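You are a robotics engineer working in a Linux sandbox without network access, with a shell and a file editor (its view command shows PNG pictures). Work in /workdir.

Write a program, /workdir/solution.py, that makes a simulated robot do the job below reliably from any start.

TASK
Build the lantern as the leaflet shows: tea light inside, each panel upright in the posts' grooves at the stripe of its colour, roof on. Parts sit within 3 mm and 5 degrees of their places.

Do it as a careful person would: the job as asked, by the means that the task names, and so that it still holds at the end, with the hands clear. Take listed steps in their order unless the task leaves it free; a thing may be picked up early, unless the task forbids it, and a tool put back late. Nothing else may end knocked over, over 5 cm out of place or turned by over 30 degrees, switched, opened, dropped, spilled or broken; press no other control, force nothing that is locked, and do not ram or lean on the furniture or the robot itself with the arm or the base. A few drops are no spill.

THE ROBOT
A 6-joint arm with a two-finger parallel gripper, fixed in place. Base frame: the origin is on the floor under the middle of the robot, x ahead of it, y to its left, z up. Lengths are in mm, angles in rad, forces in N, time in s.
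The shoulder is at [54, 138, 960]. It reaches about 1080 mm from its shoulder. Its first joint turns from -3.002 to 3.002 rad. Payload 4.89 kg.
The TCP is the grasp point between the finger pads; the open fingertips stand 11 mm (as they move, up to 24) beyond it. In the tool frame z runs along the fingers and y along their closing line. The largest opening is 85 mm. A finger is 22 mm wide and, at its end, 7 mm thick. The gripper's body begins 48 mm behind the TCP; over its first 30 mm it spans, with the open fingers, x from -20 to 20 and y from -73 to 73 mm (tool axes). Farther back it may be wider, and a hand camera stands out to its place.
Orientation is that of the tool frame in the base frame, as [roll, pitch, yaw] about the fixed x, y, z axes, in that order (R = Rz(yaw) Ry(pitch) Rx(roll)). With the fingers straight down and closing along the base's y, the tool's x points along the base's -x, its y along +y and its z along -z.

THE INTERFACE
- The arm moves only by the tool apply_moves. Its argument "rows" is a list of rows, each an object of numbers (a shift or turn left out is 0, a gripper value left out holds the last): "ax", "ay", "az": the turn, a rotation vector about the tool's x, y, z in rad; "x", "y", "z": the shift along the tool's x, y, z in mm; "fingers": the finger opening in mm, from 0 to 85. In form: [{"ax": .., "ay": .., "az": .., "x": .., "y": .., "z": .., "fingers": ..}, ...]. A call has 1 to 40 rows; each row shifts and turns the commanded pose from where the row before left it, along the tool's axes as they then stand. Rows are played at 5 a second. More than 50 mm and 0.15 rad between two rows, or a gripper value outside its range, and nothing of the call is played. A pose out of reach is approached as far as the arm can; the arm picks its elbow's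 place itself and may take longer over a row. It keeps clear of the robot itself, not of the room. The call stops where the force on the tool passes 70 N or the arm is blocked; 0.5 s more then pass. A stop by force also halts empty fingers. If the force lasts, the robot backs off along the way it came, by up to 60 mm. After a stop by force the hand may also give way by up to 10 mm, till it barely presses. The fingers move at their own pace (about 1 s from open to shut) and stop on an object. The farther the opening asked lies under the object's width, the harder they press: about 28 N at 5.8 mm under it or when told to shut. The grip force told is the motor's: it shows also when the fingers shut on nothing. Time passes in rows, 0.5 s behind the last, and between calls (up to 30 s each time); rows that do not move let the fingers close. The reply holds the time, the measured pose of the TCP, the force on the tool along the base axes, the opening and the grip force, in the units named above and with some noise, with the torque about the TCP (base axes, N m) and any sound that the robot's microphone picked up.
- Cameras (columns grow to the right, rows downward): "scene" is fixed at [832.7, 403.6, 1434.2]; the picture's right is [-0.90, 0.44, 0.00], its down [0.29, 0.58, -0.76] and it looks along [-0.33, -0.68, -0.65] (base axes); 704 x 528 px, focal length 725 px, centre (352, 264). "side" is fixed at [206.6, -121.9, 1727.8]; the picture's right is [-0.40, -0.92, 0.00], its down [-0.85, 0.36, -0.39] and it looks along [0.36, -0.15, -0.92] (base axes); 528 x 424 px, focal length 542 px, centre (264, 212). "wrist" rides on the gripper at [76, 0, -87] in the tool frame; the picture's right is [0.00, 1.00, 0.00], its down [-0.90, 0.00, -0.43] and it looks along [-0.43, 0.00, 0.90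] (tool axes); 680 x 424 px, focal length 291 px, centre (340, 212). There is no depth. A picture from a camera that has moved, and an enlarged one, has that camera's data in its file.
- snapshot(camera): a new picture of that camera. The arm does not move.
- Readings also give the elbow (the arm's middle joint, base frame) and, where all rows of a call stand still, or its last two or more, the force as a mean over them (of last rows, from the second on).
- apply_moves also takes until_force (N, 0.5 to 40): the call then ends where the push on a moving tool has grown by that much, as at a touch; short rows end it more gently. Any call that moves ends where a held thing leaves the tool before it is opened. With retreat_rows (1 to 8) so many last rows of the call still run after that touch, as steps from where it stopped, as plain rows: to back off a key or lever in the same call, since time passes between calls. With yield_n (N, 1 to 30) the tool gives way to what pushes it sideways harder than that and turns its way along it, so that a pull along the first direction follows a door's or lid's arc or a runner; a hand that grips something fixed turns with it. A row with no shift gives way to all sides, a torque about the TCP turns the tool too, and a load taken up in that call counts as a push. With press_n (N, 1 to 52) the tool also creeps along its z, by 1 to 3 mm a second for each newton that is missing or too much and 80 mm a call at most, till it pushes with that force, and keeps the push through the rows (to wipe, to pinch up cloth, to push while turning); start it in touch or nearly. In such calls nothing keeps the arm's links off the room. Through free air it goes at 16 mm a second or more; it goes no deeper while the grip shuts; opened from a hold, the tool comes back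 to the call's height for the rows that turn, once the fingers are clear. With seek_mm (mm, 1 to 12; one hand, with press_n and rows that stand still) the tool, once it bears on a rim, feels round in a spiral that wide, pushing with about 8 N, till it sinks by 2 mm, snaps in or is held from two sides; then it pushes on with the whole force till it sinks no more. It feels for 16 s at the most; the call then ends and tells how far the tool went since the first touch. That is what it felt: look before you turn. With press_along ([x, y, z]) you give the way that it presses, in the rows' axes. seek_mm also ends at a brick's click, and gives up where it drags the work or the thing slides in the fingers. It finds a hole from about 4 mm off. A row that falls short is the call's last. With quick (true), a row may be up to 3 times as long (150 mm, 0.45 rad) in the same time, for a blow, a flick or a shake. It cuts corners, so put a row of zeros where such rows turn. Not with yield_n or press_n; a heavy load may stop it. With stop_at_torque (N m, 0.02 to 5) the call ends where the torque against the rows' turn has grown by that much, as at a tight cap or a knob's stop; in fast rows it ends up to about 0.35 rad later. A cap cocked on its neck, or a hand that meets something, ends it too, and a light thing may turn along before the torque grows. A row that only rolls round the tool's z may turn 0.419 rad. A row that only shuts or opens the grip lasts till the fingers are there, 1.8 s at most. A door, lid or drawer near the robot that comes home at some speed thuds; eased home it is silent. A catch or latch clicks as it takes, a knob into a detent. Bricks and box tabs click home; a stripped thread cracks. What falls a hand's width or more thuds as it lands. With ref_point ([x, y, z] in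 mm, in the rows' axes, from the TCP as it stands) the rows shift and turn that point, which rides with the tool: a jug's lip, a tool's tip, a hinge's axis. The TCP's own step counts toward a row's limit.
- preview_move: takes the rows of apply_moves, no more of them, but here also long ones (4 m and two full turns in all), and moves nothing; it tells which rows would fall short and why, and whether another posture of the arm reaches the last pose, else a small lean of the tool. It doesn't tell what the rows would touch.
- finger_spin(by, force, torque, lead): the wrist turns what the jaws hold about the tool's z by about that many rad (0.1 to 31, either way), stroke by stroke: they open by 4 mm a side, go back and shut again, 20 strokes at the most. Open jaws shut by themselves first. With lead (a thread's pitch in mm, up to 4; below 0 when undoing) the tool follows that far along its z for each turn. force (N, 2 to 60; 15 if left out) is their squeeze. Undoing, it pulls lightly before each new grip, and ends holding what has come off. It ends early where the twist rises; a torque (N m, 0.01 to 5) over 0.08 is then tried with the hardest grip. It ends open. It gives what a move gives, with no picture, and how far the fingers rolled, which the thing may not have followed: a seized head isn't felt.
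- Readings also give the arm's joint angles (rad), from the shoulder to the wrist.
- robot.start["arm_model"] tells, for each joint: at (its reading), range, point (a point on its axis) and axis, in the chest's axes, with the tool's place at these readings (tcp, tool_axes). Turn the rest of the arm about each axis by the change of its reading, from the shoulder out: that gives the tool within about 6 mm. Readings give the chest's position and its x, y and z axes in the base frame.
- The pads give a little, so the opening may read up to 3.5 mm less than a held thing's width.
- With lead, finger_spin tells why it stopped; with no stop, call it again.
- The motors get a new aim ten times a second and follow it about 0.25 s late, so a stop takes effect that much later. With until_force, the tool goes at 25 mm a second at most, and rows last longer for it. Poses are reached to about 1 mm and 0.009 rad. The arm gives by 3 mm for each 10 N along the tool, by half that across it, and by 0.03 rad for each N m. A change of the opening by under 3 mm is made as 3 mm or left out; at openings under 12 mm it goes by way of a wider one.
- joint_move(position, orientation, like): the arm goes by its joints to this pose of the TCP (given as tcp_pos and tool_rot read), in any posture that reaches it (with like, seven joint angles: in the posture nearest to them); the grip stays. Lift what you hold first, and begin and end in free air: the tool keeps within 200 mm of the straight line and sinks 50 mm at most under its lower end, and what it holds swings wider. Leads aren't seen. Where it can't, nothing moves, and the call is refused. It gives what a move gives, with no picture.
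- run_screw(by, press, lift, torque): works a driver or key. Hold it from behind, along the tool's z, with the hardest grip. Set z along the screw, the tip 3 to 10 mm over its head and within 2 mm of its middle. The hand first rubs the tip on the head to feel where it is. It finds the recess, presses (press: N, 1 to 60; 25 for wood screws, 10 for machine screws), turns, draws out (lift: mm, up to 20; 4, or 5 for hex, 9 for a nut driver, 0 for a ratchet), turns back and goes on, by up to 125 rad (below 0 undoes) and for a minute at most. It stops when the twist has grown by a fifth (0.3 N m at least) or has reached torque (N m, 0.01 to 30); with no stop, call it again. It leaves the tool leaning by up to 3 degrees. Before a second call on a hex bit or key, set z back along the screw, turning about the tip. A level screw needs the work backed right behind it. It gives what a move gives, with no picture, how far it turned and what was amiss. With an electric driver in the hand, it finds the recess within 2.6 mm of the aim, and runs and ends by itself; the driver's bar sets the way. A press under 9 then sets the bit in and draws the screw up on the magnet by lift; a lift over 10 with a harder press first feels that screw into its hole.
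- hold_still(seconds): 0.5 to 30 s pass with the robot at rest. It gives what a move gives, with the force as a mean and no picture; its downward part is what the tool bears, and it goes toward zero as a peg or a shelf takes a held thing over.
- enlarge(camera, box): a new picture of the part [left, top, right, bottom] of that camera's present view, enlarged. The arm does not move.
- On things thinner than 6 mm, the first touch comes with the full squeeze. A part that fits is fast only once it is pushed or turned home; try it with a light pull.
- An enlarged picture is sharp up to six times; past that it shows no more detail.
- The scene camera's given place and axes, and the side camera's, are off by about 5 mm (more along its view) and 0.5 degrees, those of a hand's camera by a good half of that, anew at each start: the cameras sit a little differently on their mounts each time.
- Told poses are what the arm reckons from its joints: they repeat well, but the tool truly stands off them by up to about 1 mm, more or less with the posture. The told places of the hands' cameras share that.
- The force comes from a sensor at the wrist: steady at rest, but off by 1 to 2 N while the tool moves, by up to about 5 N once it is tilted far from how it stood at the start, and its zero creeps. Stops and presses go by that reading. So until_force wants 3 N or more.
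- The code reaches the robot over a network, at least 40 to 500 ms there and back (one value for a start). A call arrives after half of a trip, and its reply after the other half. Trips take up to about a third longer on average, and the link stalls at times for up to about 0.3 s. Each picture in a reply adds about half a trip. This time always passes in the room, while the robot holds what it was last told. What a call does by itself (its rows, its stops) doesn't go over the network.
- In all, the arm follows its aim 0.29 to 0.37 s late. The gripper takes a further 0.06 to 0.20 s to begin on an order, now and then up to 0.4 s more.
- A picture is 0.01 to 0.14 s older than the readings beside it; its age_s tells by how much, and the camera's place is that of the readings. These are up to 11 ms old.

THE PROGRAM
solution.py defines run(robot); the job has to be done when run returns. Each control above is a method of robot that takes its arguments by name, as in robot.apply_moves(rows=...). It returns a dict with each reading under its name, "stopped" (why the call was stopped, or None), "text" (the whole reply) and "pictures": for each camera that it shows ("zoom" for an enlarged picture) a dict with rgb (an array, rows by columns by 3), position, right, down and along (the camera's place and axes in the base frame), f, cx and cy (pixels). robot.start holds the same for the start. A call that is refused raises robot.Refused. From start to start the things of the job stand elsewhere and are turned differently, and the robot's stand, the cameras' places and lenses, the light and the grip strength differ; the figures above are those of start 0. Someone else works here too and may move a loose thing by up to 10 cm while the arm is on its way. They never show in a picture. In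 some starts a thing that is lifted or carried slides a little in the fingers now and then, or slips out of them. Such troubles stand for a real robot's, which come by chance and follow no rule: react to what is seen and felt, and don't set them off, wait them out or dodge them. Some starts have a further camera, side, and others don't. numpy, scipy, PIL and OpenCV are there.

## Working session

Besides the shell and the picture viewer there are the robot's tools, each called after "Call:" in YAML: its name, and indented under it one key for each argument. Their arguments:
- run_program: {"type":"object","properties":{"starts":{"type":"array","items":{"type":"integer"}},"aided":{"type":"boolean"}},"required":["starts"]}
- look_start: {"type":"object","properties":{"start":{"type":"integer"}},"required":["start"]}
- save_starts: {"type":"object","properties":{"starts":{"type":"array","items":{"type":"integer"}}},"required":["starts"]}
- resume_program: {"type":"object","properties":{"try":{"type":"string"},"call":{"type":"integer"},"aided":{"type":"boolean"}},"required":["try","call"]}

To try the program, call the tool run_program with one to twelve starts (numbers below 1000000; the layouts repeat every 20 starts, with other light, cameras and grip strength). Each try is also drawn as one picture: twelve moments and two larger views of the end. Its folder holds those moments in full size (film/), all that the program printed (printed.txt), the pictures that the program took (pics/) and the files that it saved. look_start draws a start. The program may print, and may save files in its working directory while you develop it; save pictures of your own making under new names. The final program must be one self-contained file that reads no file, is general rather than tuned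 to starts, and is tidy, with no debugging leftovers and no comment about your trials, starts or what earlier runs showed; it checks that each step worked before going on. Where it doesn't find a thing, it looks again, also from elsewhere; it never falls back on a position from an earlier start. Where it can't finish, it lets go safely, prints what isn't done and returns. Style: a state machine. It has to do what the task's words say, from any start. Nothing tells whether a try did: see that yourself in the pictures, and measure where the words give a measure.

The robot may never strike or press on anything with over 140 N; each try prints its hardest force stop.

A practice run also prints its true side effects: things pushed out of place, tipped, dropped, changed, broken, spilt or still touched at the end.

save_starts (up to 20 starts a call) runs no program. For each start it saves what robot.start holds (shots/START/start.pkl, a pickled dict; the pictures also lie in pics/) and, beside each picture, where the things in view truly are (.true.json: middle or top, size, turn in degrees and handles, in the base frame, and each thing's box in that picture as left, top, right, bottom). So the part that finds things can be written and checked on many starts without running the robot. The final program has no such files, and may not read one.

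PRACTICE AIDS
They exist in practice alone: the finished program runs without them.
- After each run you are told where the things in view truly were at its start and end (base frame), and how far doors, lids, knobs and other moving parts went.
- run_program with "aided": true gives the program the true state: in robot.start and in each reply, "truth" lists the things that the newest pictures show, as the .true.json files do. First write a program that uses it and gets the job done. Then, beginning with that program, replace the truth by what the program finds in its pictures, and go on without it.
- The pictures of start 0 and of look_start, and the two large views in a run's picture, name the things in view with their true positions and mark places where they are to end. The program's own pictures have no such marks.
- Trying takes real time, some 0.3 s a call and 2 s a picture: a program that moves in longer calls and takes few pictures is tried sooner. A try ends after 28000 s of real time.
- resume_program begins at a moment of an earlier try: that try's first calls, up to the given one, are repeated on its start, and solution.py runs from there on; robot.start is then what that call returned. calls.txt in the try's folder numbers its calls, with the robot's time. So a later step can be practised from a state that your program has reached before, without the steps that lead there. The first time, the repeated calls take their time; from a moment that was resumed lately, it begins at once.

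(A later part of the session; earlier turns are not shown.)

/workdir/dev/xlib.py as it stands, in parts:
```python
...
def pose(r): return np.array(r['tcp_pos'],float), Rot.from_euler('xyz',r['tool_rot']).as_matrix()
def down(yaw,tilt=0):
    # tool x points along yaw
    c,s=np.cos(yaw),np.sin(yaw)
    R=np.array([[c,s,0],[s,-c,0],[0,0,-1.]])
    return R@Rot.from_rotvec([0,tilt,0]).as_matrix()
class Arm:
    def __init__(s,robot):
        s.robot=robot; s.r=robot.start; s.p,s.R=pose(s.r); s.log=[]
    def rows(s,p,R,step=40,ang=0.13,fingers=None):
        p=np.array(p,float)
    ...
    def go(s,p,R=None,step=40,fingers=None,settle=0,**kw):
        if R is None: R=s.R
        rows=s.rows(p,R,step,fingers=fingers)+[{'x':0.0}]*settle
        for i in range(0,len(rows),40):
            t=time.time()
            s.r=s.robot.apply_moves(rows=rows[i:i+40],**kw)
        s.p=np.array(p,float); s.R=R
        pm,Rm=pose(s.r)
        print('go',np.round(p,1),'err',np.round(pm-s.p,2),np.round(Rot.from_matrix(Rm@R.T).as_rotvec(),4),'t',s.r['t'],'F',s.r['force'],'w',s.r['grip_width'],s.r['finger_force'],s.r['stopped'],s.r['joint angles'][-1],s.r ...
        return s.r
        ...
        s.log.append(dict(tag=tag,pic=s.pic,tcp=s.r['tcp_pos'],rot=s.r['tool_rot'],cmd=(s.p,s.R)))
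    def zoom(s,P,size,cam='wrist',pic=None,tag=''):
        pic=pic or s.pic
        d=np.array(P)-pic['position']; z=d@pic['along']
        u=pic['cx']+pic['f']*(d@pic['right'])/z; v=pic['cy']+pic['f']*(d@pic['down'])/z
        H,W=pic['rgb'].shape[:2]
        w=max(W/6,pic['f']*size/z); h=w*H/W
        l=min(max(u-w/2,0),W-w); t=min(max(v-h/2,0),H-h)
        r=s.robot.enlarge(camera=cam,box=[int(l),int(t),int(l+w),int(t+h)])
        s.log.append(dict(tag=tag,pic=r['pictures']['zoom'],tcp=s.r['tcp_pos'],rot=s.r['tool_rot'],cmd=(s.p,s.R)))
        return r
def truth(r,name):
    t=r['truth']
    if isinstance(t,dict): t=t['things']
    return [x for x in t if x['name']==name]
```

Call:
run_program:
  starts: [0]
  aided: true

```text
start 0: the program ran to its end; ended at 44 s after 36 calls; force stops 0; side effects: none; picture: runs/004_start0/film.png
truly, at the start (base frame, mm): lantern base middle [486.0, -215.0, 747.0], turned 130.0 degrees; grooved post middle [638.0, -16.0, 806.0], turned -106.0 degrees; grooved post middle [734.0, -44.0, 806.0], turned -106.0 degrees; grooved post middle [686.0, -30.0, 806.0], turned 74.0 degrees; grooved post middle [782.0, -57.0, 806.0], turned -16.0 degrees; heart panel middle [664.0, -117.0, 798.0], turned -106.0 degrees; tree panel middle [741.0, -139.0, 798.0], turned -106.0 degrees; star panel middle [626.0, -106.0, 798.0], turned -106.0 degrees; house panel middle [703.0, -128.0, 798.0], turned -106.0 degrees; battery tea light middle [574.0, -347.0, 753.0], turned 91.0 degrees; lantern roof middle [456.0, -518.0, 761.0], turned 99.0 degrees; pincushion top middle [742.0, 85.0, 754.0], turned 45.0 degrees; china thimble middle [799.0, 141.0, 747.0], turned -135.0 degrees; parts holder middle [693.0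, -96.0, 748.0], turned -106.0 degrees; upper tier middle [852.0, 17.0, 747.0], turned -135.0 degrees
truly, at the end (base frame, mm): lantern base middle [486.0, -215.0, 747.0], turned 130.0 degrees; grooved post middle [638.0, -16.0, 806.0], turned -106.0 degrees; grooved post middle [734.0, -44.0, 806.0], turned -106.0 degrees; grooved post middle [686.0, -30.0, 806.0], turned 74.0 degrees; grooved post middle [782.0, -57.0, 806.0], turned -16.0 degrees; heart panel middle [664.0, -117.0, 798.0], turned -106.0 degrees; tree panel middle [741.0, -139.0, 798.0], turned -106.0 degrees; star panel middle [626.0, -106.0, 798.0], turned -106.0 degrees; house panel middle [703.0, -128.0, 798.0], turned -106.0 degrees; battery tea light middle [574.0, -347.0, 753.0], turned 91.0 degrees; lantern roof middle [456.0, -518.0, 761.0], turned 99.0 degrees; parts holder middle [693.0, -96.0, 748.0], turned -106.0 degrees; upper tier middle [852.0, 17.0, 747.0], turned -135.0 degrees; brass thumb nut middle [902.0, -89.0, 758.0], turned -135.0 degrees; pincushion top middle [742.0, 85.0, 754.0], turned 45.0 degrees; turned post middle [958.0, -32.0, 795.0], turned -135.0 degrees
go [ 605.9  155.7 1080.8] err [-0.1  0.4 -0.4] [0. 0. 0.] t 1.0 F [0.2, -0.1, -0.1] w 85.2 0.1 None 0.037 [2.967, -2.967]
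go [ 605.9  155.7 1080.8] err [-0.1  0.4 -0.3] [0. 0. 0.] t 2.5 F [0.2, -0.3, -0.3] w 85.2 0.2 None 0.038 [2.967, -2.967]
go [ 486. -215. 1000.] err [-0.8  0.3 -0.1] [ 0.0016 -0.002   0.0026] t 5.3 F [0.5, 0.0, 0.2] w 85.2 0.1 None -0.757 [3.665, -2.269]
go [ 486. -215.  850.] err [-0.5  0.3  0.2] [-0.0016 -0.002   0.0026] t 7.4 F [-0.5, 0.0, 0.5] w 85.2 0.1 None -0.754 [3.665, -2.269]
[-0.752, 0.204, 0.0, 2.176, 2.384, 1.573, -0.754]
go [ 486. -215. 1000.] err [0.2 0.4 0. ] [-0.      0.0036  0.0012] t 13.2 F [0.2, 0.1, -1.0] w 85.2 0.0 None 0.819 [2.094, -3.84]
go [ 486. -215.  850.] err [ 0.1  0.1 -0.3] [-0.      0.0016  0.0012] t 15.3 F [0.6, 0.2, 0.6] w 85.2 0.0 None 0.819 [2.094, -3.84]
[-0.75, 0.209, 0.0, 2.171, 2.379, 1.573, 0.819]
go [ 486. -215. 1000.] err [-0.3  0.7 -0.8] [-0.0036 -0.002   0.0006] t 19.6 F [0.0, 0.0, -0.9] w 85.2 0.1 None -0.752 [3.665, -2.269]
go [ 486. -215.  850.] err [-0.2  0.6 -1.2] [-0.0036 -0.002  -0.0016] t 21.7 F [0.1, -0.2, -0.6] w 85.2 0.1 None -0.75 [3.665, -2.269]
[-0.75, 0.209, 0.0, 2.178, 2.389, 1.573, -0.75]
go [ 486. -215. 1000.] err [-0.1  0.6 -1.6] [-0.     -0.0026 -0.0032] t 26.0 F [0.0, -0.5, -0.3] w 85.2 0.1 None -2.321 [5.236, -0.698]
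go [ 486. -215.  850.] err [ 0.   0.4 -1.4] [-0.     -0.0036 -0.0042] t 28.0 F [-0.3, -0.4, 0.0] w 85.2 0.0 None -2.32 [5.236, -0.698]
[-0.752, 0.209, 0.0, 2.178, 2.389, 1.569, -2.32]
go [ 486. -215. 1000.] err [-0.5  0.8 -1.5] [-0.002  -0.0056 -0.0042] t 30.4 F [0.3, -0.5, -1.1] w 85.2 0.0 None -2.32 [5.236, -0.698]
go [ 638.  -16. 1000.] err [ 0.1  1.5 -1.5] [-0.0069  0.0014  0.0001] t 32.8 F [-0.2, -0.3, -0.6] w 85.2 0.0 None -1.548 [4.538, -1.396]
go [638. -16. 910.] err [ 0.5  0.4 -1.5] [-0.0015  0.0021  0.002 ] t 34.7 F [-0.2, 0.0, -0.9] w 85.2 0.0 None -1.553 [4.538, -1.396]
go [734. -44. 910.] err [ 0.1  0.6 -1.4] [-0.0015  0.0021  0.002 ] t 37.4 F [-0.2, -0.1, 0.2] w 85.2 0.2 None -1.557 [4.538, -1.396]
go [686. -30. 910.] err [ 0.2  0.7 -1.3] [-0.0021 -0.      0.002 ] t 39.9 F [0.3, -0.7, 0.1] w 85.2 0.0 None -1.555 [4.538, -1.396]
go [782. -57. 910.] err [-0.4  0.8 -1.5] [-0.0015  0.0021  0.002 ] t 42.6 F [-0.1, -0.1, 0.1] w 85.2 0.0 None -1.557 [4.538, -1.396]
```

```bash
cd /workdir; d=$(ls -d runs/* | tail -1); ls $d; cat > dev/mont.py <<'EOF'
import sys
from PIL import Image
def mont(fs,out,cols=3,scale=1.0):
    ims=[Image.open(f) if isinstance(f,str) else Image.fromarray(f) for f in fs]
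    w=int(max(i.width for i in ims)*scale);h=int(max(i.height for i in ims)*scale)
    W=Image.new('RGB',(w*cols,h*((len(ims)+cols-1)//cols)))
    for j,i in enumerate(ims):
        W.paste(i.resize((int(i.width*scale),int(i.height*scale)),Image.LANCZOS) if scale!=1 else i,((j%cols)*w,(j//cols)*h))
    W.save(out)
if __name__=='__main__':
    mont(sys.argv[4:],sys.argv[1],int(sys.argv[2]),float(sys.argv[3]))
EOF
cat $d/printed.txt; ls $d/pics/*.png | tr '\n' ' '; python3 dev/mont.py pics/a.png 3 1 $(ls $d/pics/*.png | grep -v 000_ | head -9);  python3 dev/mont.py pics/b.png 3 1 $(ls $d/pics/*.png | grep -v 000_ | tail -9)
```

```text
calls.txt
film
film.png
log.pkl
pics
printed.txt
solution.py
go [ 605.9  155.7 1080.8] err [-0.1  0.4 -0.4] [0. 0. 0.] t 1.0 F [0.2, -0.1, -0.1] w 85.2 0.1 None 0.037 [2.967, -2.967]
go [ 605.9  155.7 1080.8] err [-0.1  0.4 -0.3] [0. 0. 0.] t 2.5 F [0.2, -0.3, -0.3] w 85.2 0.2 None 0.038 [2.967, -2.967]
go [ 486. -215. 1000.] err [-0.8  0.3 -0.1] [ 0.0016 -0.002   0.0026] t 5.3 F [0.5, 0.0, 0.2] w 85.2 0.1 None -0.757 [3.665, -2.269]
go [ 486. -215.  850.] err [-0.5  0.3  0.2] [-0.0016 -0.002   0.0026] t 7.4 F [-0.5, 0.0, 0.5] w 85.2 0.1 None -0.754 [3.665, -2.269]
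[-0.752, 0.204, 0.0, 2.176, 2.384, 1.573, -0.754]
go [ 486. -215. 1000.] err [0.2 0.4 0. ] [-0.      0.0036  0.0012] t 13.2 F [0.2, 0.1, -1.0] w 85.2 0.0 None 0.819 [2.094, -3.84]
go [ 486. -215.  850.] err [ 0.1  0.1 -0.3] [-0.      0.0016  0.0012] t 15.3 F [0.6, 0.2, 0.6] w 85.2 0.0 None 0.819 [2.094, -3.84]
[-0.75, 0.209, 0.0, 2.171, 2.379, 1.573, 0.819]
go [ 486. -215. 1000.] err [-0.3  0.7 -0.8] [-0.0036 -0.002   0.0006] t 19.6 F [0.0, 0.0, -0.9] w 85.2 0.1 None -0.752 [3.665, -2.269]
go [ 486. -215.  850.] err [-0.2  0.6 -1.2] [-0.0036 -0.002  -0.0016] t 21.7 F [0.1, -0.2, -0.6] w 85.2 0.1 None -0.75 [3.665, -2.269]
[-0.75, 0.209, 0.0, 2.178, 2.389, 1.573, -0.75]
go [ 486. -215. 1000.] err [-0.1  0.6 -1.6] [-0.     -0.0026 -0.0032] t 26.0 F [0.0, -0.5, -0.3] w 85.2 0.1 None -2.321 [5.236, -0.698]
go [ 486. -215.  850.] err [ 0.   0.4 -1.4] [-0.     -0.0036 -0.0042] t 28.0 F [-0.3, -0.4, 0.0] w 85.2 0.0 None -2.32 [5.236, -0.698]
[-0.752, 0.209, 0.0, 2.178, 2.389, 1.569, -2.32]
go [ 486. -215. 1000.] err [-0.5  0.8 -1.5] [-0.002  -0.0056 -0.0042] t 30.4 F [0.3, -0.5, -1.1] w 85.2 0.0 None -2.32 [5.236, -0.698]
go [ 638.  -16. 1000.] err [ 0.1  1.5 -1.5] [-0.0069  0.0014  0.0001] t 32.8 F [-0.2, -0.3, -0.6] w 85.2 0.0 None -1.548 [4.538, -1.396]
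go [638. -16. 910.] err [ 0.5  0.4 -1.5] [-0.0015  0.0021  0.002 ] t 34.7 F [-0.2, 0.0, -0.9] w 85.2 0.0 None -1.553 [4.538, -1.396]
go [734. -44. 910.] err [ 0.1  0.6 -1.4] [-0.0015  0.0021  0.002 ] t 37.4 F [-0.2, -0.1, 0.2] w 85.2 0.2 None -1.557 [4.538, -1.396]
go [686. -30. 910.] err [ 0.2  0.7 -1.3] [-0.0021 -0.      0.002 ] t 39.9 F [0.3, -0.7, 0.1] w 85.2 0.0 None -1.555 [4.538, -1.396]
go [782. -57. 910.] err [-0.4  0.8 -1.5] [-0.0015  0.0021  0.002 ] t 42.6 F [-0.1, -0.1, 0.1] w 85.2 0.0 None -1.557 [4.538, -1.396]
runs/004_start0/pics/000_scene.png runs/004_start0/pics/000_side.png runs/004_start0/pics/000_wrist.png runs/004_start0/pics/006_wrist.png runs/004_start0/pics/007_zoom.png runs/004_start0/pics/008_zoom.png runs/004_start0/pics/009_zoom.png runs/004_start0/pics/010_zoom.png runs/004_start0/pics/011_zoom.png runs/004_start0/pics/015_wrist.png runs/004_start0/pics/016_zoom.png runs/004_start0/pics/020_wrist.png runs/004_start0/pics/021_zoom.png runs/004_start0/pics/025_wrist.png runs/004_start0/pics/026_zoom.png runs/004_start0/pics/031_wrist.png runs/004_start0/pics/032_zoom.png runs/004_start0/pics/034_wrist.png runs/004_start0/pics/035_zoom.png runs/004_start0/pics/038_wrist.png runs/004_start0/pics/039_zoom.png runs/004_start0/pics/041_wrist.png runs/004_start0/pics/042_zoom.png 
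```

View /workdir/pics/a.png

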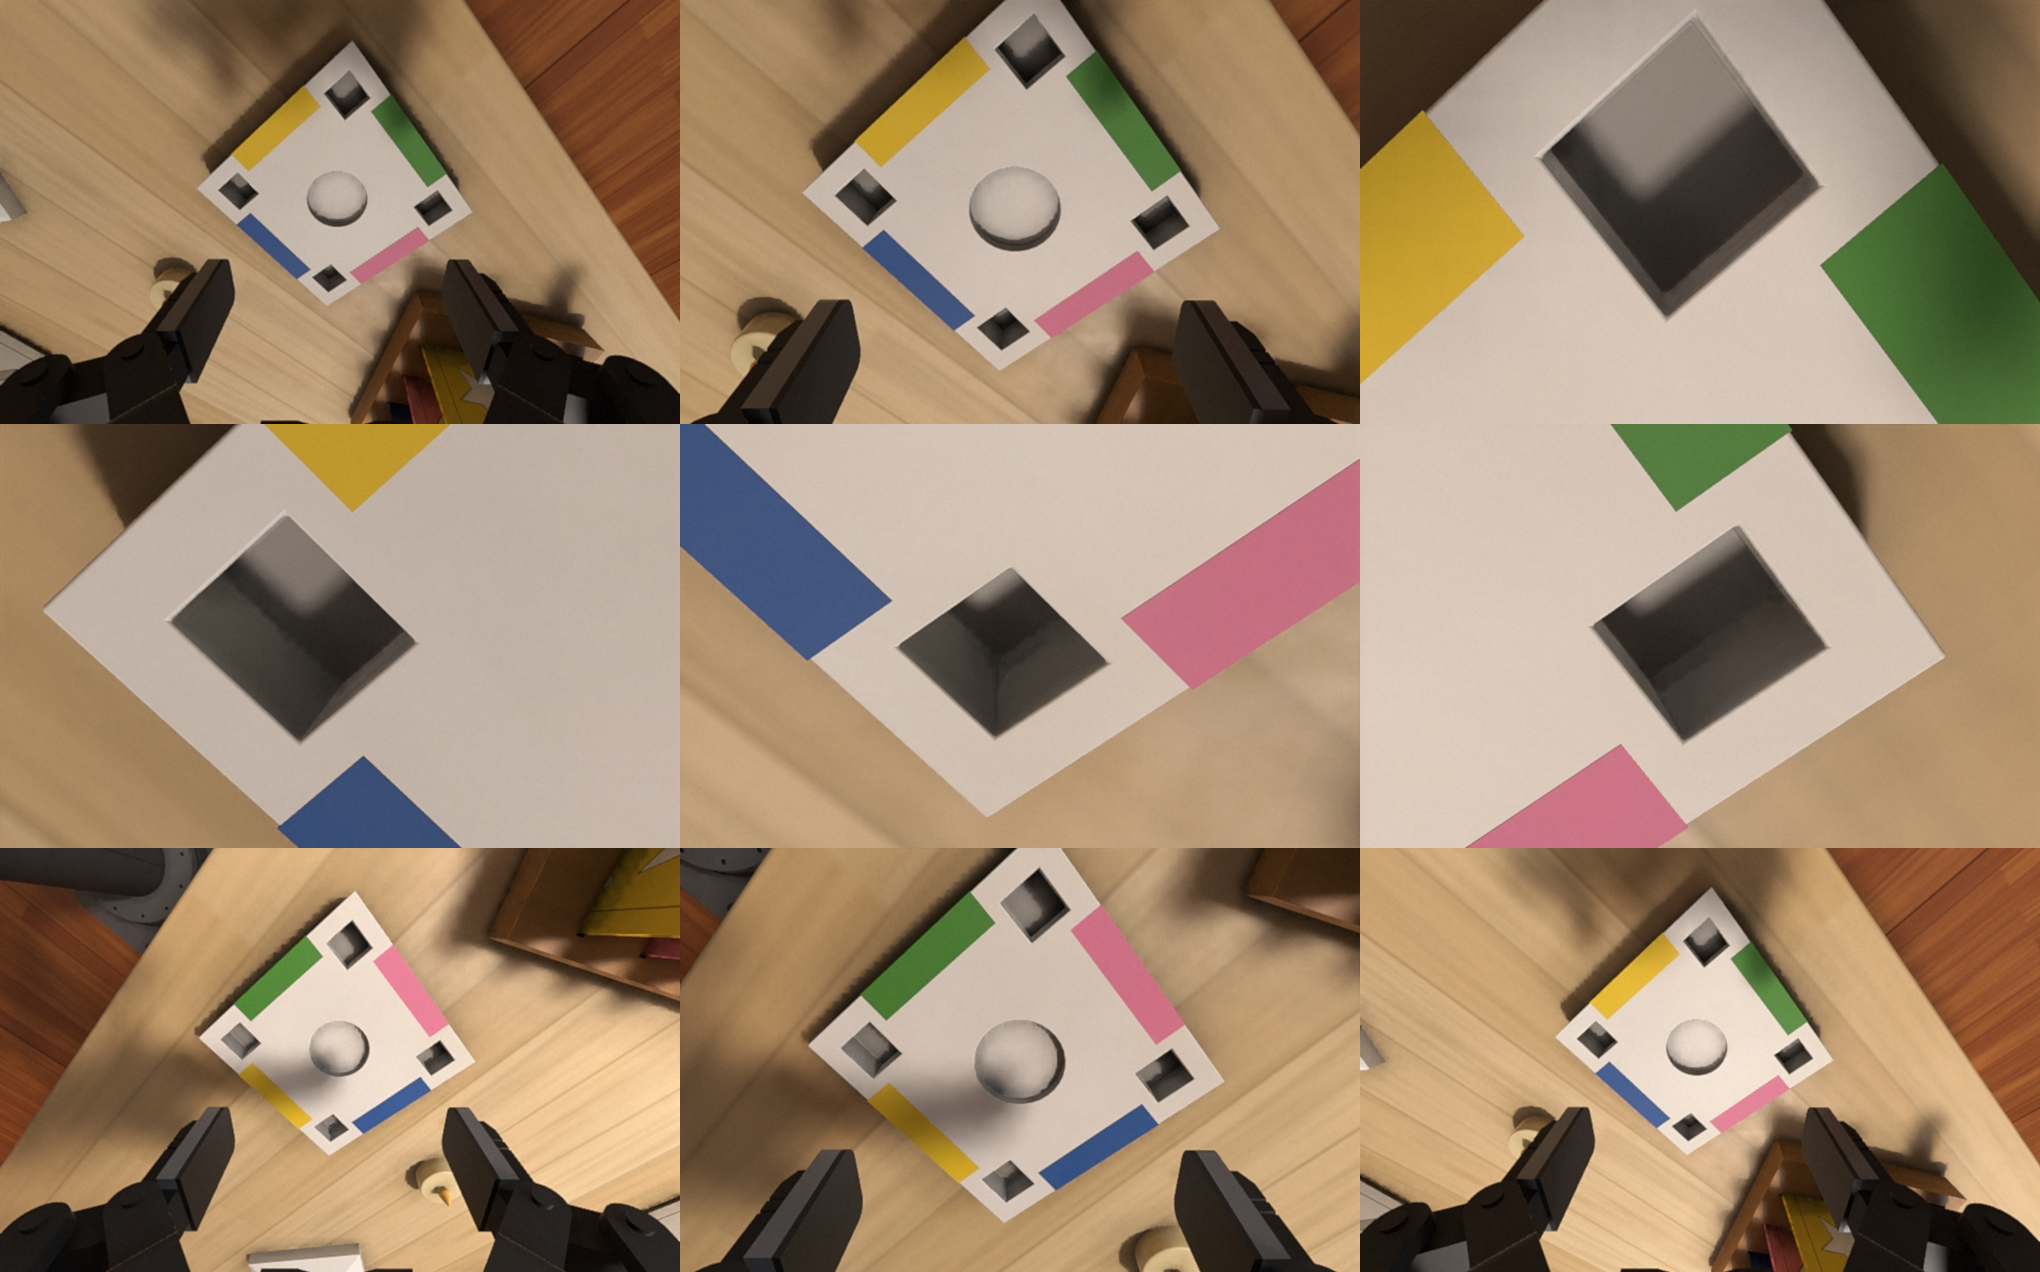

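View /workdir/pics/b.png

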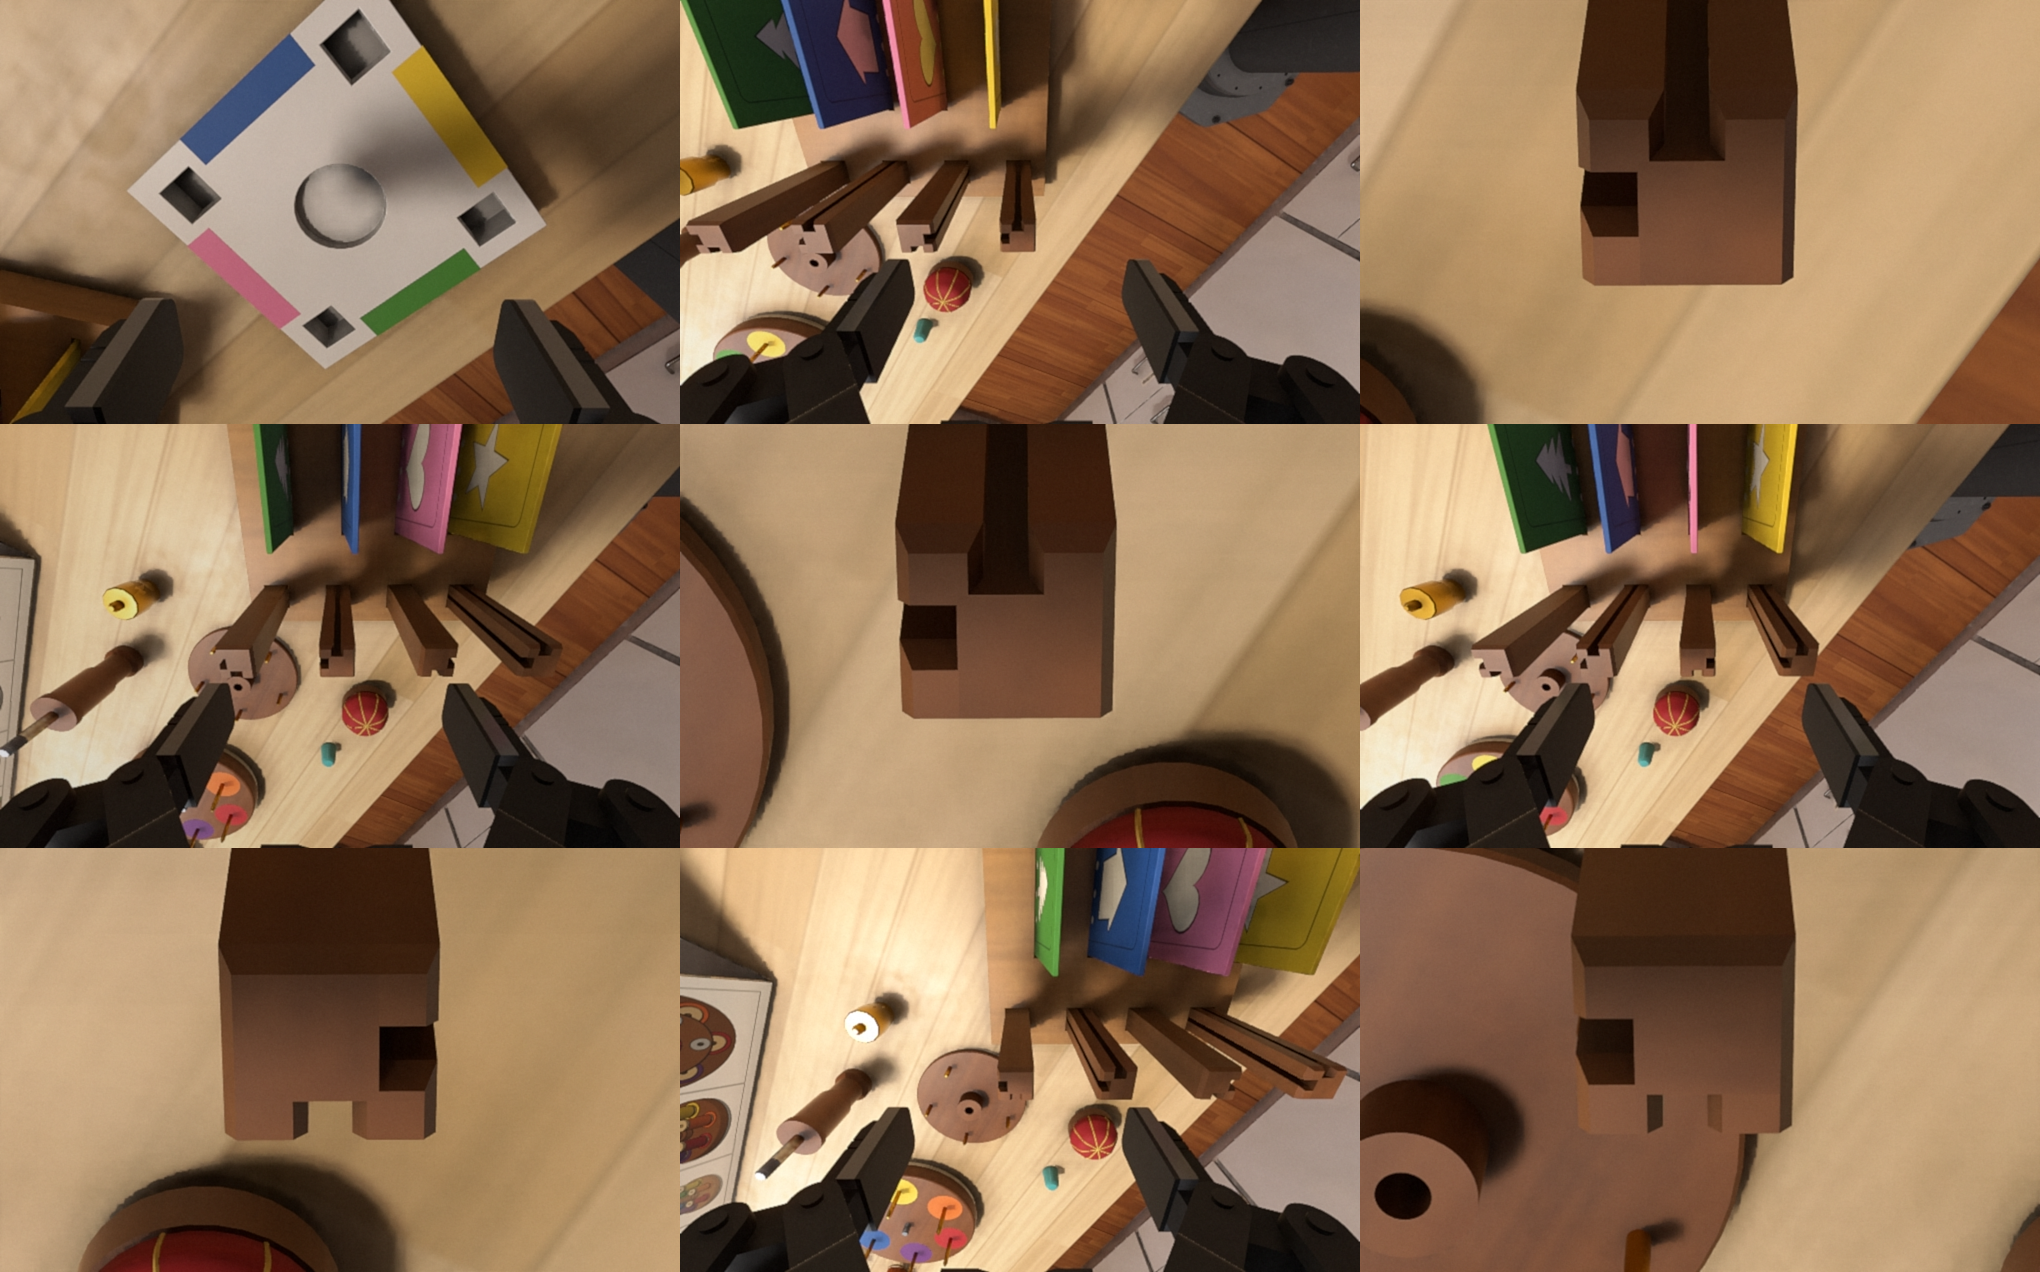

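```bash
cd /workdir; cat > dev/m1.py <<'EOF'
import numpy as np, pickle, cv2
from scipy.spatial.transform import Rotation as Rot
from scipy.optimize import least_squares
log=pickle.load(open('runs/004_start0/log.pkl','rb'))
def cam(pic,m):
    A=np.array([pic['right'],pic['down'],pic['along']]); U,_,V=np.linalg.svd(A); A=U@V
    return pic['position']+A.T@m[:3], Rot.from_rotvec(m[3:]).as_matrix().T@A
def proj(pic,m,P):
    c,A=cam(pic,m); q=(P-c)@A.T
    return q[:,:2]/q[:,2:]*pic['f']+[pic['cx']-.5,pic['cy']-.5]
def model(g):
    H,sw,si,sc,sh,rr=g
    segs=[((H,-H),(H,-sw)),((H,sw),(H,H)),((H,-sw),(H,sw)),((si,-sw),(si,sw)),((si,sw),(H,sw)),((si,-sw),(H,-sw)),
      ((sc-sh,sc-sh),(sc+sh,sc-sh)),((sc-sh,sc+sh),(sc+sh,sc+sh)),((sc-sh,sc-sh),(sc-sh,sc+sh)),((sc+sh,sc-sh),(sc+sh,sc+sh))]
    P=[];T=[];G=[]
    for k in range(4):
        R=Rot.from_euler('z',k*np.pi/2).as_matrix()[:2,:2]
        for j,(a,b) in enumerate(segs):
            a=R@a;b=R@b
            for t in np.linspace(.15,.85,8 if j not in(2,3) else 20): P.append([*(a+(b-a)*t),0]);T.append([*(b-a)/np.linalg.norm(b-a),0]);G.append(j)
    for t in np.linspace(0,2*np.pi,40,endpoint=False): P.append([rr*np.cos(t),rr*np.sin(t),0]);T.append([-np.sin(t),np.cos(t),0]);G.append(10)
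    return np.array(P),np.array(T),np.array(G)
def world(x):
    P,T,G=model(x[12:18]); R=Rot.from_euler('xyz',[x[10],x[11],x[9]]).as_matrix()
    return P@R.T+x[6:9],T@R.T,G
x=np.array([0,0,0,0,0,0,486,-215,759,np.radians(130),0,0,64,30,51,46,10,20.])
V=[l for l in log if l['tag'] in('base','socket')]
for rng in (4,3,2,1,0.7,0.7):
    obs=[]
    P,T,G=world(x)
    for l in V:
        pic=l['pic'];im=cv2.GaussianBlur(pic['rgb'].astype(np.float32),(0,0),1.0)
        u=proj(pic,x[:6],P);t=proj(pic,x[:6],P+T*.1)-u;t/=np.linalg.norm(t,axis=1)[:,None];n=t[:,::-1]*[1,-1]
        ok=(u[:,0]>8)&(u[:,0]<672)&(u[:,1]>8)&(u[:,1]<416)
        r=rng*pic['f']/200; s=np.arange(-r-1,r+1.01,.25)
        pr=0
        for k in(-2,-1,0,1,2):
            q=u[:,None]+n[:,None]*s[None,:,None]+k*t[:,None]
            pr=pr+cv2.remap(im,q[...,0].astype(np.float32),q[...,1].astype(np.float32),cv2.INTER_LINEAR,borderMode=cv2.BORDER_REPLICATE)/5
        g=np.linalg.norm(pr[:,4:]-pr[:,:-4],axis=2);s=s[2:-2];i=g.argmax(1);ok&=(i>0)&(i<len(s)-1)&(g.max(1)>4)
        obs.append((ok,u+n*s[i][:,None],n))
    def res(x,raw=False):
        P,T,G=world(x);o=[]
        for l,(ok,q,n) in zip(V,obs):
            o.append((((proj(l['pic'],x[:6],P)-q)*n).sum(1)*200/l['pic']['f'])[ok])
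        if raw: return o
        return np.concatenate(o+[x[:3]/3*.1,x[3:6]/.005*.1])
    x=least_squares(res,x,loss='cauchy',f_scale=rng/6,x_scale=[1,1,1,.01,.01,.01,1,1,1,.01,.01,.01]+[1]*6).x
    print(np.round(x,4),np.round([np.median(np.abs(o)) for o in res(x,True)],3))
G=model(x[12:])[2]
for l,o,(ok,q,n) in zip(V,res(x,True),obs): print(l['tag'],[round(float(np.median(o[G[ok]==j])),2) if (G[ok]==j).any() else None for j in range(11)])
EOF
python3 dev/m1.py
```

```text
[ 1.076900e+00 -2.649600e+01  6.709200e+00  2.700000e-03 -1.000000e-03
  6.000000e-04  4.859157e+02 -2.173227e+02  6.900705e+02  2.266900e+00
  0.000000e+00  9.000000e-04  8.461590e+01  3.954730e+01  6.609510e+01
  5.930440e+01  1.225380e+01  2.590340e+01] [0.109 0.122 0.122 0.174 0.089 0.133 0.089 0.139]
[ 1.154800e+00 -2.814140e+01  1.148940e+01  2.200000e-03 -1.300000e-03
  1.500000e-03  4.859064e+02 -2.173228e+02  6.867493e+02  2.265900e+00
 -3.000000e-04  7.000000e-04  8.406870e+01  3.927080e+01  6.563050e+01
  5.888430e+01  1.216050e+01  2.578500e+01] [0.094 0.118 0.103 0.163 0.102 0.117 0.111 0.14 ]
[ 2.179100e+00 -4.573950e+01  5.253590e+01  2.500000e-03 -5.400000e-03
  9.500000e-03  4.859378e+02 -2.172894e+02  6.460604e+02  2.257000e+00
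 -1.000000e-04  7.000000e-04  8.261120e+01  3.858400e+01  6.448670e+01
  5.785520e+01  1.194400e+01  2.533370e+01] [0.115 0.125 0.11  0.192 0.123 0.146 0.069 0.152]
[ 3.463560e+01 -1.106096e+02  2.154121e+02  4.400000e-03 -1.615000e-01
  3.369000e-01  4.854368e+02 -2.170710e+02  4.819219e+02  1.894200e+00
  3.000000e-04  2.000000e-04  7.862010e+01  3.668630e+01  6.132320e+01
  5.502380e+01  1.136050e+01  2.411170e+01] [0.108 0.127 0.139 0.131 0.088 0.104 0.11  0.146]
[ 3.598620e+01 -1.110634e+02  2.199631e+02  4.600000e-03 -1.702000e-01
  3.544000e-01  4.854113e+02 -2.170377e+02  4.797243e+02  1.874800e+00
  5.000000e-04  5.000000e-04  7.789320e+01  3.632060e+01  6.072220e+01
  5.447330e+01  1.124330e+01  2.387260e+01] [0.119 0.119 0.155 0.133 0.107 0.101 0.094 0.116]
[ 3.800440e+01 -1.123267e+02  2.218476e+02  4.400000e-03 -1.783000e-01
  3.720000e-01  4.853755e+02 -2.170434e+02  4.749884e+02  1.855300e+00
  2.000000e-04  5.000000e-04  7.879090e+01  3.675190e+01  6.145300e+01
  5.512510e+01  1.138170e+01  2.415920e+01] [0.105 0.12  0.154 0.142 0.111 0.104 0.102 0.114]
base [-0.41, -0.42, -0.02, -0.1, 0.07, 0.02, 0.02, 0.14, 0.02, -0.1, 0.02]
socket [-0.36, -0.4, -0.02, -0.08, -0.17, 0.12, 0.06, -0.23, -0.05, 0.17, None]
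socket [-0.49, -0.28, None, -0.14, -0.02, 0.15, 0.21, 0.05, -0.02, 0.17, None]
socket [-0.49, -0.41, -0.08, -0.29, 0.04, 0.06, 0.24, -0.02, -0.16, 0.0, None]
socket [-0.55, -0.64, None, -0.32, -0.08, -0.11, 0.1, -0.1, -0.37, -0.03, None]
base [-0.18, -0.29, 0.05, 0.01, 0.02, -0.03, -0.1, 0.02, 0.02, 0.01, 0.01]
base [-0.29, -0.3, 0.16, 0.01, 0.01, 0.02, -0.1, -0.04, 0.02, 0.01, 0.01]
base [-0.29, -0.31, 0.17, 0.02, -0.04, 0.02, -0.1, 0.01, 0.12, 0.01, -0.04]
```

```bash
cd /workdir; python3 - <<'EOF'
s=open('dev/m1.py').read()
s=s.replace("H,sw,si,sc,sh,rr=g","H0,sw,si,sc,sh,rr=g;H=64").replace("((H,-H),(H,-sw)),((H,sw),(H,H))","((H0,-H0),(H0,-sw)),((H0,sw),(H0,H0))").replace("64,30,51,46,10,20.","63.7,30,50,45,9.5,19.6")
s=s.replace("return np.concatenate(o+[x[:3]/3*.1,x[3:6]/.005*.1])","o=np.concatenate(o);c=rng/6;return np.concatenate([np.sign(o)*c*np.sqrt(np.log1p((o/c)**2)),x[:3]/3*.5,x[3:6]/.005*.5])")
s=s.replace("loss='cauchy',f_scale=rng/6,","").replace("import numpy as np,","import numpy as np;np.set_printoptions(suppress=True,linewidth=200)\nimport")
open('dev/m1.py','w').write(s)
EOF
python3 dev/m1.py
```

```text
[   0.5475    1.7452    3.0996    0.0025   -0.0004   -0.0009  485.8561 -216.8471  761.8714    2.2684   -0.0001    0.0018   63.5741   29.8347   49.8456   44.7329    9.2388   19.5319] [0.118 0.124 0.163 0.124 0.098 0.165 0.075 0.156]
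[   0.5255    1.6626    3.0665    0.0018   -0.0002   -0.0012  485.8362 -216.8544  761.9792    2.2687   -0.0006    0.0016   63.581    29.8206   49.8332   44.7208    9.2383   19.5888] [0.128 0.139 0.148 0.127 0.087 0.154 0.081 0.142]
[   0.5578    1.8897    2.7011    0.0021   -0.0004   -0.0011  485.8365 -216.8521  762.3634    2.2685   -0.0003    0.0015   63.5786   29.8255   49.8345   44.7255    9.2376   19.5973] [0.136 0.115 0.138 0.117 0.094 0.178 0.057 0.17 ]
[   0.5492    2.3618    1.8136    0.0023   -0.0011   -0.0011  485.7996 -216.9793  763.3351    2.2683    0.0004    0.0017   63.5827   29.8302   49.8405   44.7274    9.2366   19.6032] [0.067 0.095 0.105 0.096 0.094 0.078 0.054 0.315]
[   0.5467    2.4745    1.49      0.002    -0.0012   -0.0009  485.7848 -217.0111  763.7183    2.2681    0.0002    0.0016   63.5867   29.8342   49.839    44.7233    9.2437   19.6036] [0.087 0.096 0.1   0.087 0.082 0.087 0.036 0.37 ]
[   0.5001    2.4728    1.4855    0.002    -0.001    -0.0008  485.7833 -217.0111  763.7432    2.268     0.0001    0.0016   63.5774   29.8267   49.8342   44.7183    9.2411   19.6016] [0.093 0.093 0.103 0.079 0.097 0.096 0.019 0.353]
base [-0.09, -0.09, 0.01, 0.02, 0.01, -0.09, 0.02, 0.02, 0.02, -0.09, 0.02]
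socket [0.17, 0.05, -0.12, -0.07, -0.13, 0.07, 0.06, -0.23, -0.07, 0.14, None]
socket [-0.11, 0.11, None, -0.08, -0.08, 0.1, 0.14, -0.02, -0.05, 0.14, None]
socket [-0.13, -0.08, -0.04, -0.16, -0.02, 0.13, 0.16, -0.11, -0.08, 0.07, None]
socket [-0.14, -0.22, None, -0.19, -0.02, -0.02, 0.1, -0.08, -0.25, 0.07, None]
base [0.14, 0.02, 0.01, 0.02, 0.0, -0.03, -0.09, 0.01, 0.07, 0.02, 0.01]
base [0.01, 0.01, 0.01, 0.01, 0.01, 0.01, -0.1, 0.01, 0.01, 0.01, 0.01]
base [0.01, 0.02, -0.1, 0.02, 0.01, 0.02, -0.09, -0.0, 0.13, 0.02, 0.02]
```

```bash
cd /workdir; python3 - <<'EOF'
s=open('dev/xlib.py').read()
s=s.replace("        rows=s.rows(p,R,step,fingers=fingers)","        s.p,s.R=pose(s.r)\n        rows=s.rows(p,R,step,fingers=fingers)")
s=s.replace("        s.log.append(dict(tag=tag,pic=r['pictures']['zoom'],","        s.log.append(dict(tag=tag,q=s.r['joint angles'],w=s.r['grip_width'],pic=r['pictures']['zoom'],")
s=s.replace("def zoom(s,P,size,cam='wrist',pic=None,tag=''):\n        pic=pic or s.pic\n","""def zoom(s,P,size,cam='wrist',pic=None,tag=''):
        pic=dict(s.robot.start['pictures'][cam])
        if cam=='wrist':
            p,R=pose(s.r); pic.update(position=p+R@[76,0,-87],right=R@[0,1,0],down=R@[-.902,0,-.431],along=R@[-.431,0,.902])
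""")
open('dev/xlib.py','w').write(s)
EOF
cat > dev/x2.py <<'EOF'
def run(robot):
    a=Arm(robot); s=robot.start
    b=truth(s,'lantern base')[0]; B=np.array(b['centre']); yb=np.radians(b['yaw'])
    T=np.array(truth(s,'battery tea light')[0]['centre']); ro=truth(s,'lantern roof')[0]; Q=np.array(ro['centre'])
    a.go([B[0],B[1],1000],down(np.pi))
    for k,yaw in enumerate(np.radians([180,230,280,230,180,130,80,30,-20,30,80,130,180])):
        r=a.go([B[0],B[1],900],down(yaw),settle=2)
        a.zoom([B[0],B[1],759],320,tag='base')
    for d in ([60,0,0],[-60,0,0],[0,60,0],[0,-60,0],[0,0,80],[0,0,-50]):
        r=a.go(np.array([B[0],B[1],900])+d,settle=2)
        a.zoom([B[0],B[1],759],320,tag='base')
    for w in (85,50,30,14,0):
        a.go([B[0]-20,B[1],800],fingers=w,settle=6)
        p,R=pose(a.r)
        a.zoom(p+R@[0,0,10],w+50,tag='finger')
    a.go([B[0],B[1],900],fingers=85)
    for yaw in (np.pi,np.pi*.6):
        a.go([T[0],T[1],830],down(yaw),settle=2); a.zoom(T,90,tag='tea')
    a.go([T[0],T[1],900])
    for yaw in (np.pi*.6,np.pi):
        a.go([Q[0],Q[1],870],down(yaw),settle=2); a.zoom(Q,280,tag='roof'); a.zoom(Q+[0,0,15],70,tag='knob')
    a.zoom(Q,200,cam='scene',tag='sroof'); a.zoom(T,80,cam='scene',tag='stea')
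    pickle.dump(a.log,open('log.pkl','wb'))
EOF
cat dev/xlib.py dev/x2.py > solution.py
```

```text
(no output)
```

Call:
run_program:
  starts: [0]
  aided: true

```text
start 0: the program ran to its end; ended at 87 s after 63 calls; force stops 0; side effects: none; picture: runs/005_start0/film.png
truly, at the start (base frame, mm): lantern base middle [486.0, -215.0, 747.0], turned 130.0 degrees; grooved post middle [638.0, -16.0, 806.0], turned -106.0 degrees; grooved post middle [734.0, -44.0, 806.0], turned -106.0 degrees; grooved post middle [686.0, -30.0, 806.0], turned 74.0 degrees; grooved post middle [782.0, -57.0, 806.0], turned -16.0 degrees; heart panel middle [664.0, -117.0, 798.0], turned -106.0 degrees; tree panel middle [741.0, -139.0, 798.0], turned -106.0 degrees; star panel middle [626.0, -106.0, 798.0], turned -106.0 degrees; house panel middle [703.0, -128.0, 798.0], turned -106.0 degrees; battery tea light middle [574.0, -347.0, 753.0], turned 91.0 degrees; lantern roof middle [456.0, -518.0, 761.0], turned 99.0 degrees; pincushion top middle [742.0, 85.0, 754.0], turned 45.0 degrees; china thimble middle [799.0, 141.0, 747.0], turned -135.0 degrees; parts holder middle [693.0, -96.0, 748.0], turned -106.0 degrees; upper tier middle [852.0, 17.0, 747.0], turned -135.0 degrees
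truly, at the end (base frame, mm): lantern base middle [486.0, -215.0, 747.0], turned 130.0 degrees; grooved post middle [638.0, -16.0, 806.0], turned -106.0 degrees; grooved post middle [734.0, -44.0, 806.0], turned -106.0 degrees; grooved post middle [686.0, -30.0, 806.0], turned 74.0 degrees; grooved post middle [782.0, -57.0, 806.0], turned -16.0 degrees; heart panel middle [664.0, -117.0, 798.0], turned -106.0 degrees; tree panel middle [741.0, -139.0, 798.0], turned -106.0 degrees; star panel middle [626.0, -106.0, 798.0], turned -106.0 degrees; house panel middle [703.0, -128.0, 798.0], turned -106.0 degrees; battery tea light middle [574.0, -347.0, 753.0], turned 91.0 degrees; lantern roof middle [456.0, -518.0, 761.0], turned 99.0 degrees; teal short strip middle [310.0, -602.0, 744.0], turned -136.0 degrees; pink long strip middle [256.0, -571.0, 744.0], turned -134.0 degrees; pink short strip middle [315.0, -682.0, 744.0], turned -138.0 degrees; white square middle [256.0, -656.0, 744.0], turned -138.0 degrees; blue short strip middle [188.0, -554.0, 744.0], turned -133.0 degrees
01  -0.0049] t 38.3 F [0.3, -0.5, -0.3] w 85.2 0.0 None 0.126 [2.793, -3.142]
go [ 486. -215.  900.] err [ 0.4 -0.1 -0.1] [-0.0016  0.003   0.0036] t 41.4 F [0.2, -0.5, -0.6] w 85.2 0.0 None -0.754 [3.665, -2.269]
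go [ 546. -215.  900.] err [-0.3  0.2  0. ] [-0.0016  0.003   0.0016] t 43.5 F [-0.4, -0.6, -0.3] w 85.2 0.1 None -0.672 [3.665, -2.269]
go [ 426. -215.  900.] err [ 0.6  0.4 -0.5] [-0.0016 -0.002   0.0016] t 45.8 F [0.4, -0.4, -0.1] w 85.2 0.1 None -0.852 [3.84, -2.094]
go [ 486. -155.  900.] err [-0.1  0.  -0.2] [-0.0016 -0.002   0.0016] t 48.0 F [-0.3, -0.4, -0.1] w 85.2 0.0 None -0.651 [3.665, -2.269]
go [ 486. -275.  900.] err [-1.1 -0.6  0.3] [ 0.0016 -0.002  -0.0056] t 50.5 F [0.3, 0.6, -0.6] w 85.2 0.0 None -0.838 [3.84, -2.094]
go [ 486. -215.  980.] err [-0.2 -0.2 -0.2] [0.0016 0.003  0.0036] t 52.8 F [0.1, -0.1, -0.4] w 85.2 0.0 None -0.754 [3.665, -2.269]
go [ 486. -215.  850.] err [ 0.3 -0.4  0.5] [ 0.0016 -0.     -0.0046] t 55.3 F [-0.3, -0.7, 0.3] w 85.2 0.1 None -0.747 [3.665, -2.269]
go [ 466. -215.  800.] err [ 0.5 -0.1 -0.5] [ 0.0016 -0.002   0.0036] t 58.2 F [0.1, -0.4, 0.0] w 85.2 0.0 None -0.785 [3.84, -2.269]
go [ 466. -215.  800.] err [-0.4  0.3  0.5] [ 0.0016 -0.002   0.0036] t 60.9 F [0.2, -0.4, -0.1] w 50.3 0.0 None -0.787 [3.84, -2.269]
go [ 466. -215.  800.] err [ 0.7  0.  -0.7] [-0.0066  0.004  -0.0056] t 63.5 F [0.1, 0.1, 0.3] w 30.4 0.0 None -0.773 [3.84, -2.269]
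go [ 466. -215.  800.] err [-0.4  0.3  0.5] [ 0.0016 -0.002   0.0036] t 66.2 F [0.8, 0.1, 0.1] w 14.5 0.1 None -0.787 [3.84, -2.269]
go [ 466. -215.  800.] err [-0.5  0.2 -0.5] [ 0.0016 -0.002  -0.0056] t 69.0 F [0.8, -0.1, -0.1] w 0.0 21.2 None -0.778 [3.84, -2.269]
go [ 486. -215.  900.] err [0.6 0.2 1.2] [-0.0036 -0.      0.0006] t 70.8 F [-0.1, -0.1, -0.3] w 76.8 0.1 None -0.749 [3.665, -2.269]
go [ 574. -347.  830.] err [ 0.5 -0.7 -1.2] [ 0.0026  0.005  -0.0006] t 73.0 F [0.0, -0.4, 0.1] w 85.2 0.0 None -0.812 [3.84, -2.094]
go [ 574. -347.  830.] err [ 0.1  0.7 -0.3] [ 0.004  -0.0025  0.005 ] t 76.9 F [-0.1, 0.1, -0.2] w 85.2 0.2 None 0.438 [2.618, -3.491]
go [ 574. -347.  900.] err [-0.4  0.2  0.1] [-0.004   0.0025 -0.002 ] t 78.6 F [-0.1, -0.3, -0.4] w 85.2 0.1 None 0.449 [2.618, -3.491]
go [ 456. -518.  870.] err [-0.2  0.2 -0.9] [-0.0001  0.0004 -0.002 ] t 81.1 F [0.6, 0.5, -0.1] w 85.2 0.0 None 0.133 [2.793, -3.142]
go [ 456. -518.  870.] err [0.  0.2 0.4] [-0.0016  0.     -0.0036] t 85.1 F [0.0, 0.3, -0.1] w 85.2 0.0 None -1.121 [4.189, -1.92]
```

```bash
cd /workdir; d=$(ls -d runs/* | tail -1); python3 dev/mont.py pics/a.png 3 1 $(ls $d/pics/*.png | grep -v 000_ | tail -13 | grep -v xxx | head -12)
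```

```text
(no output)
```

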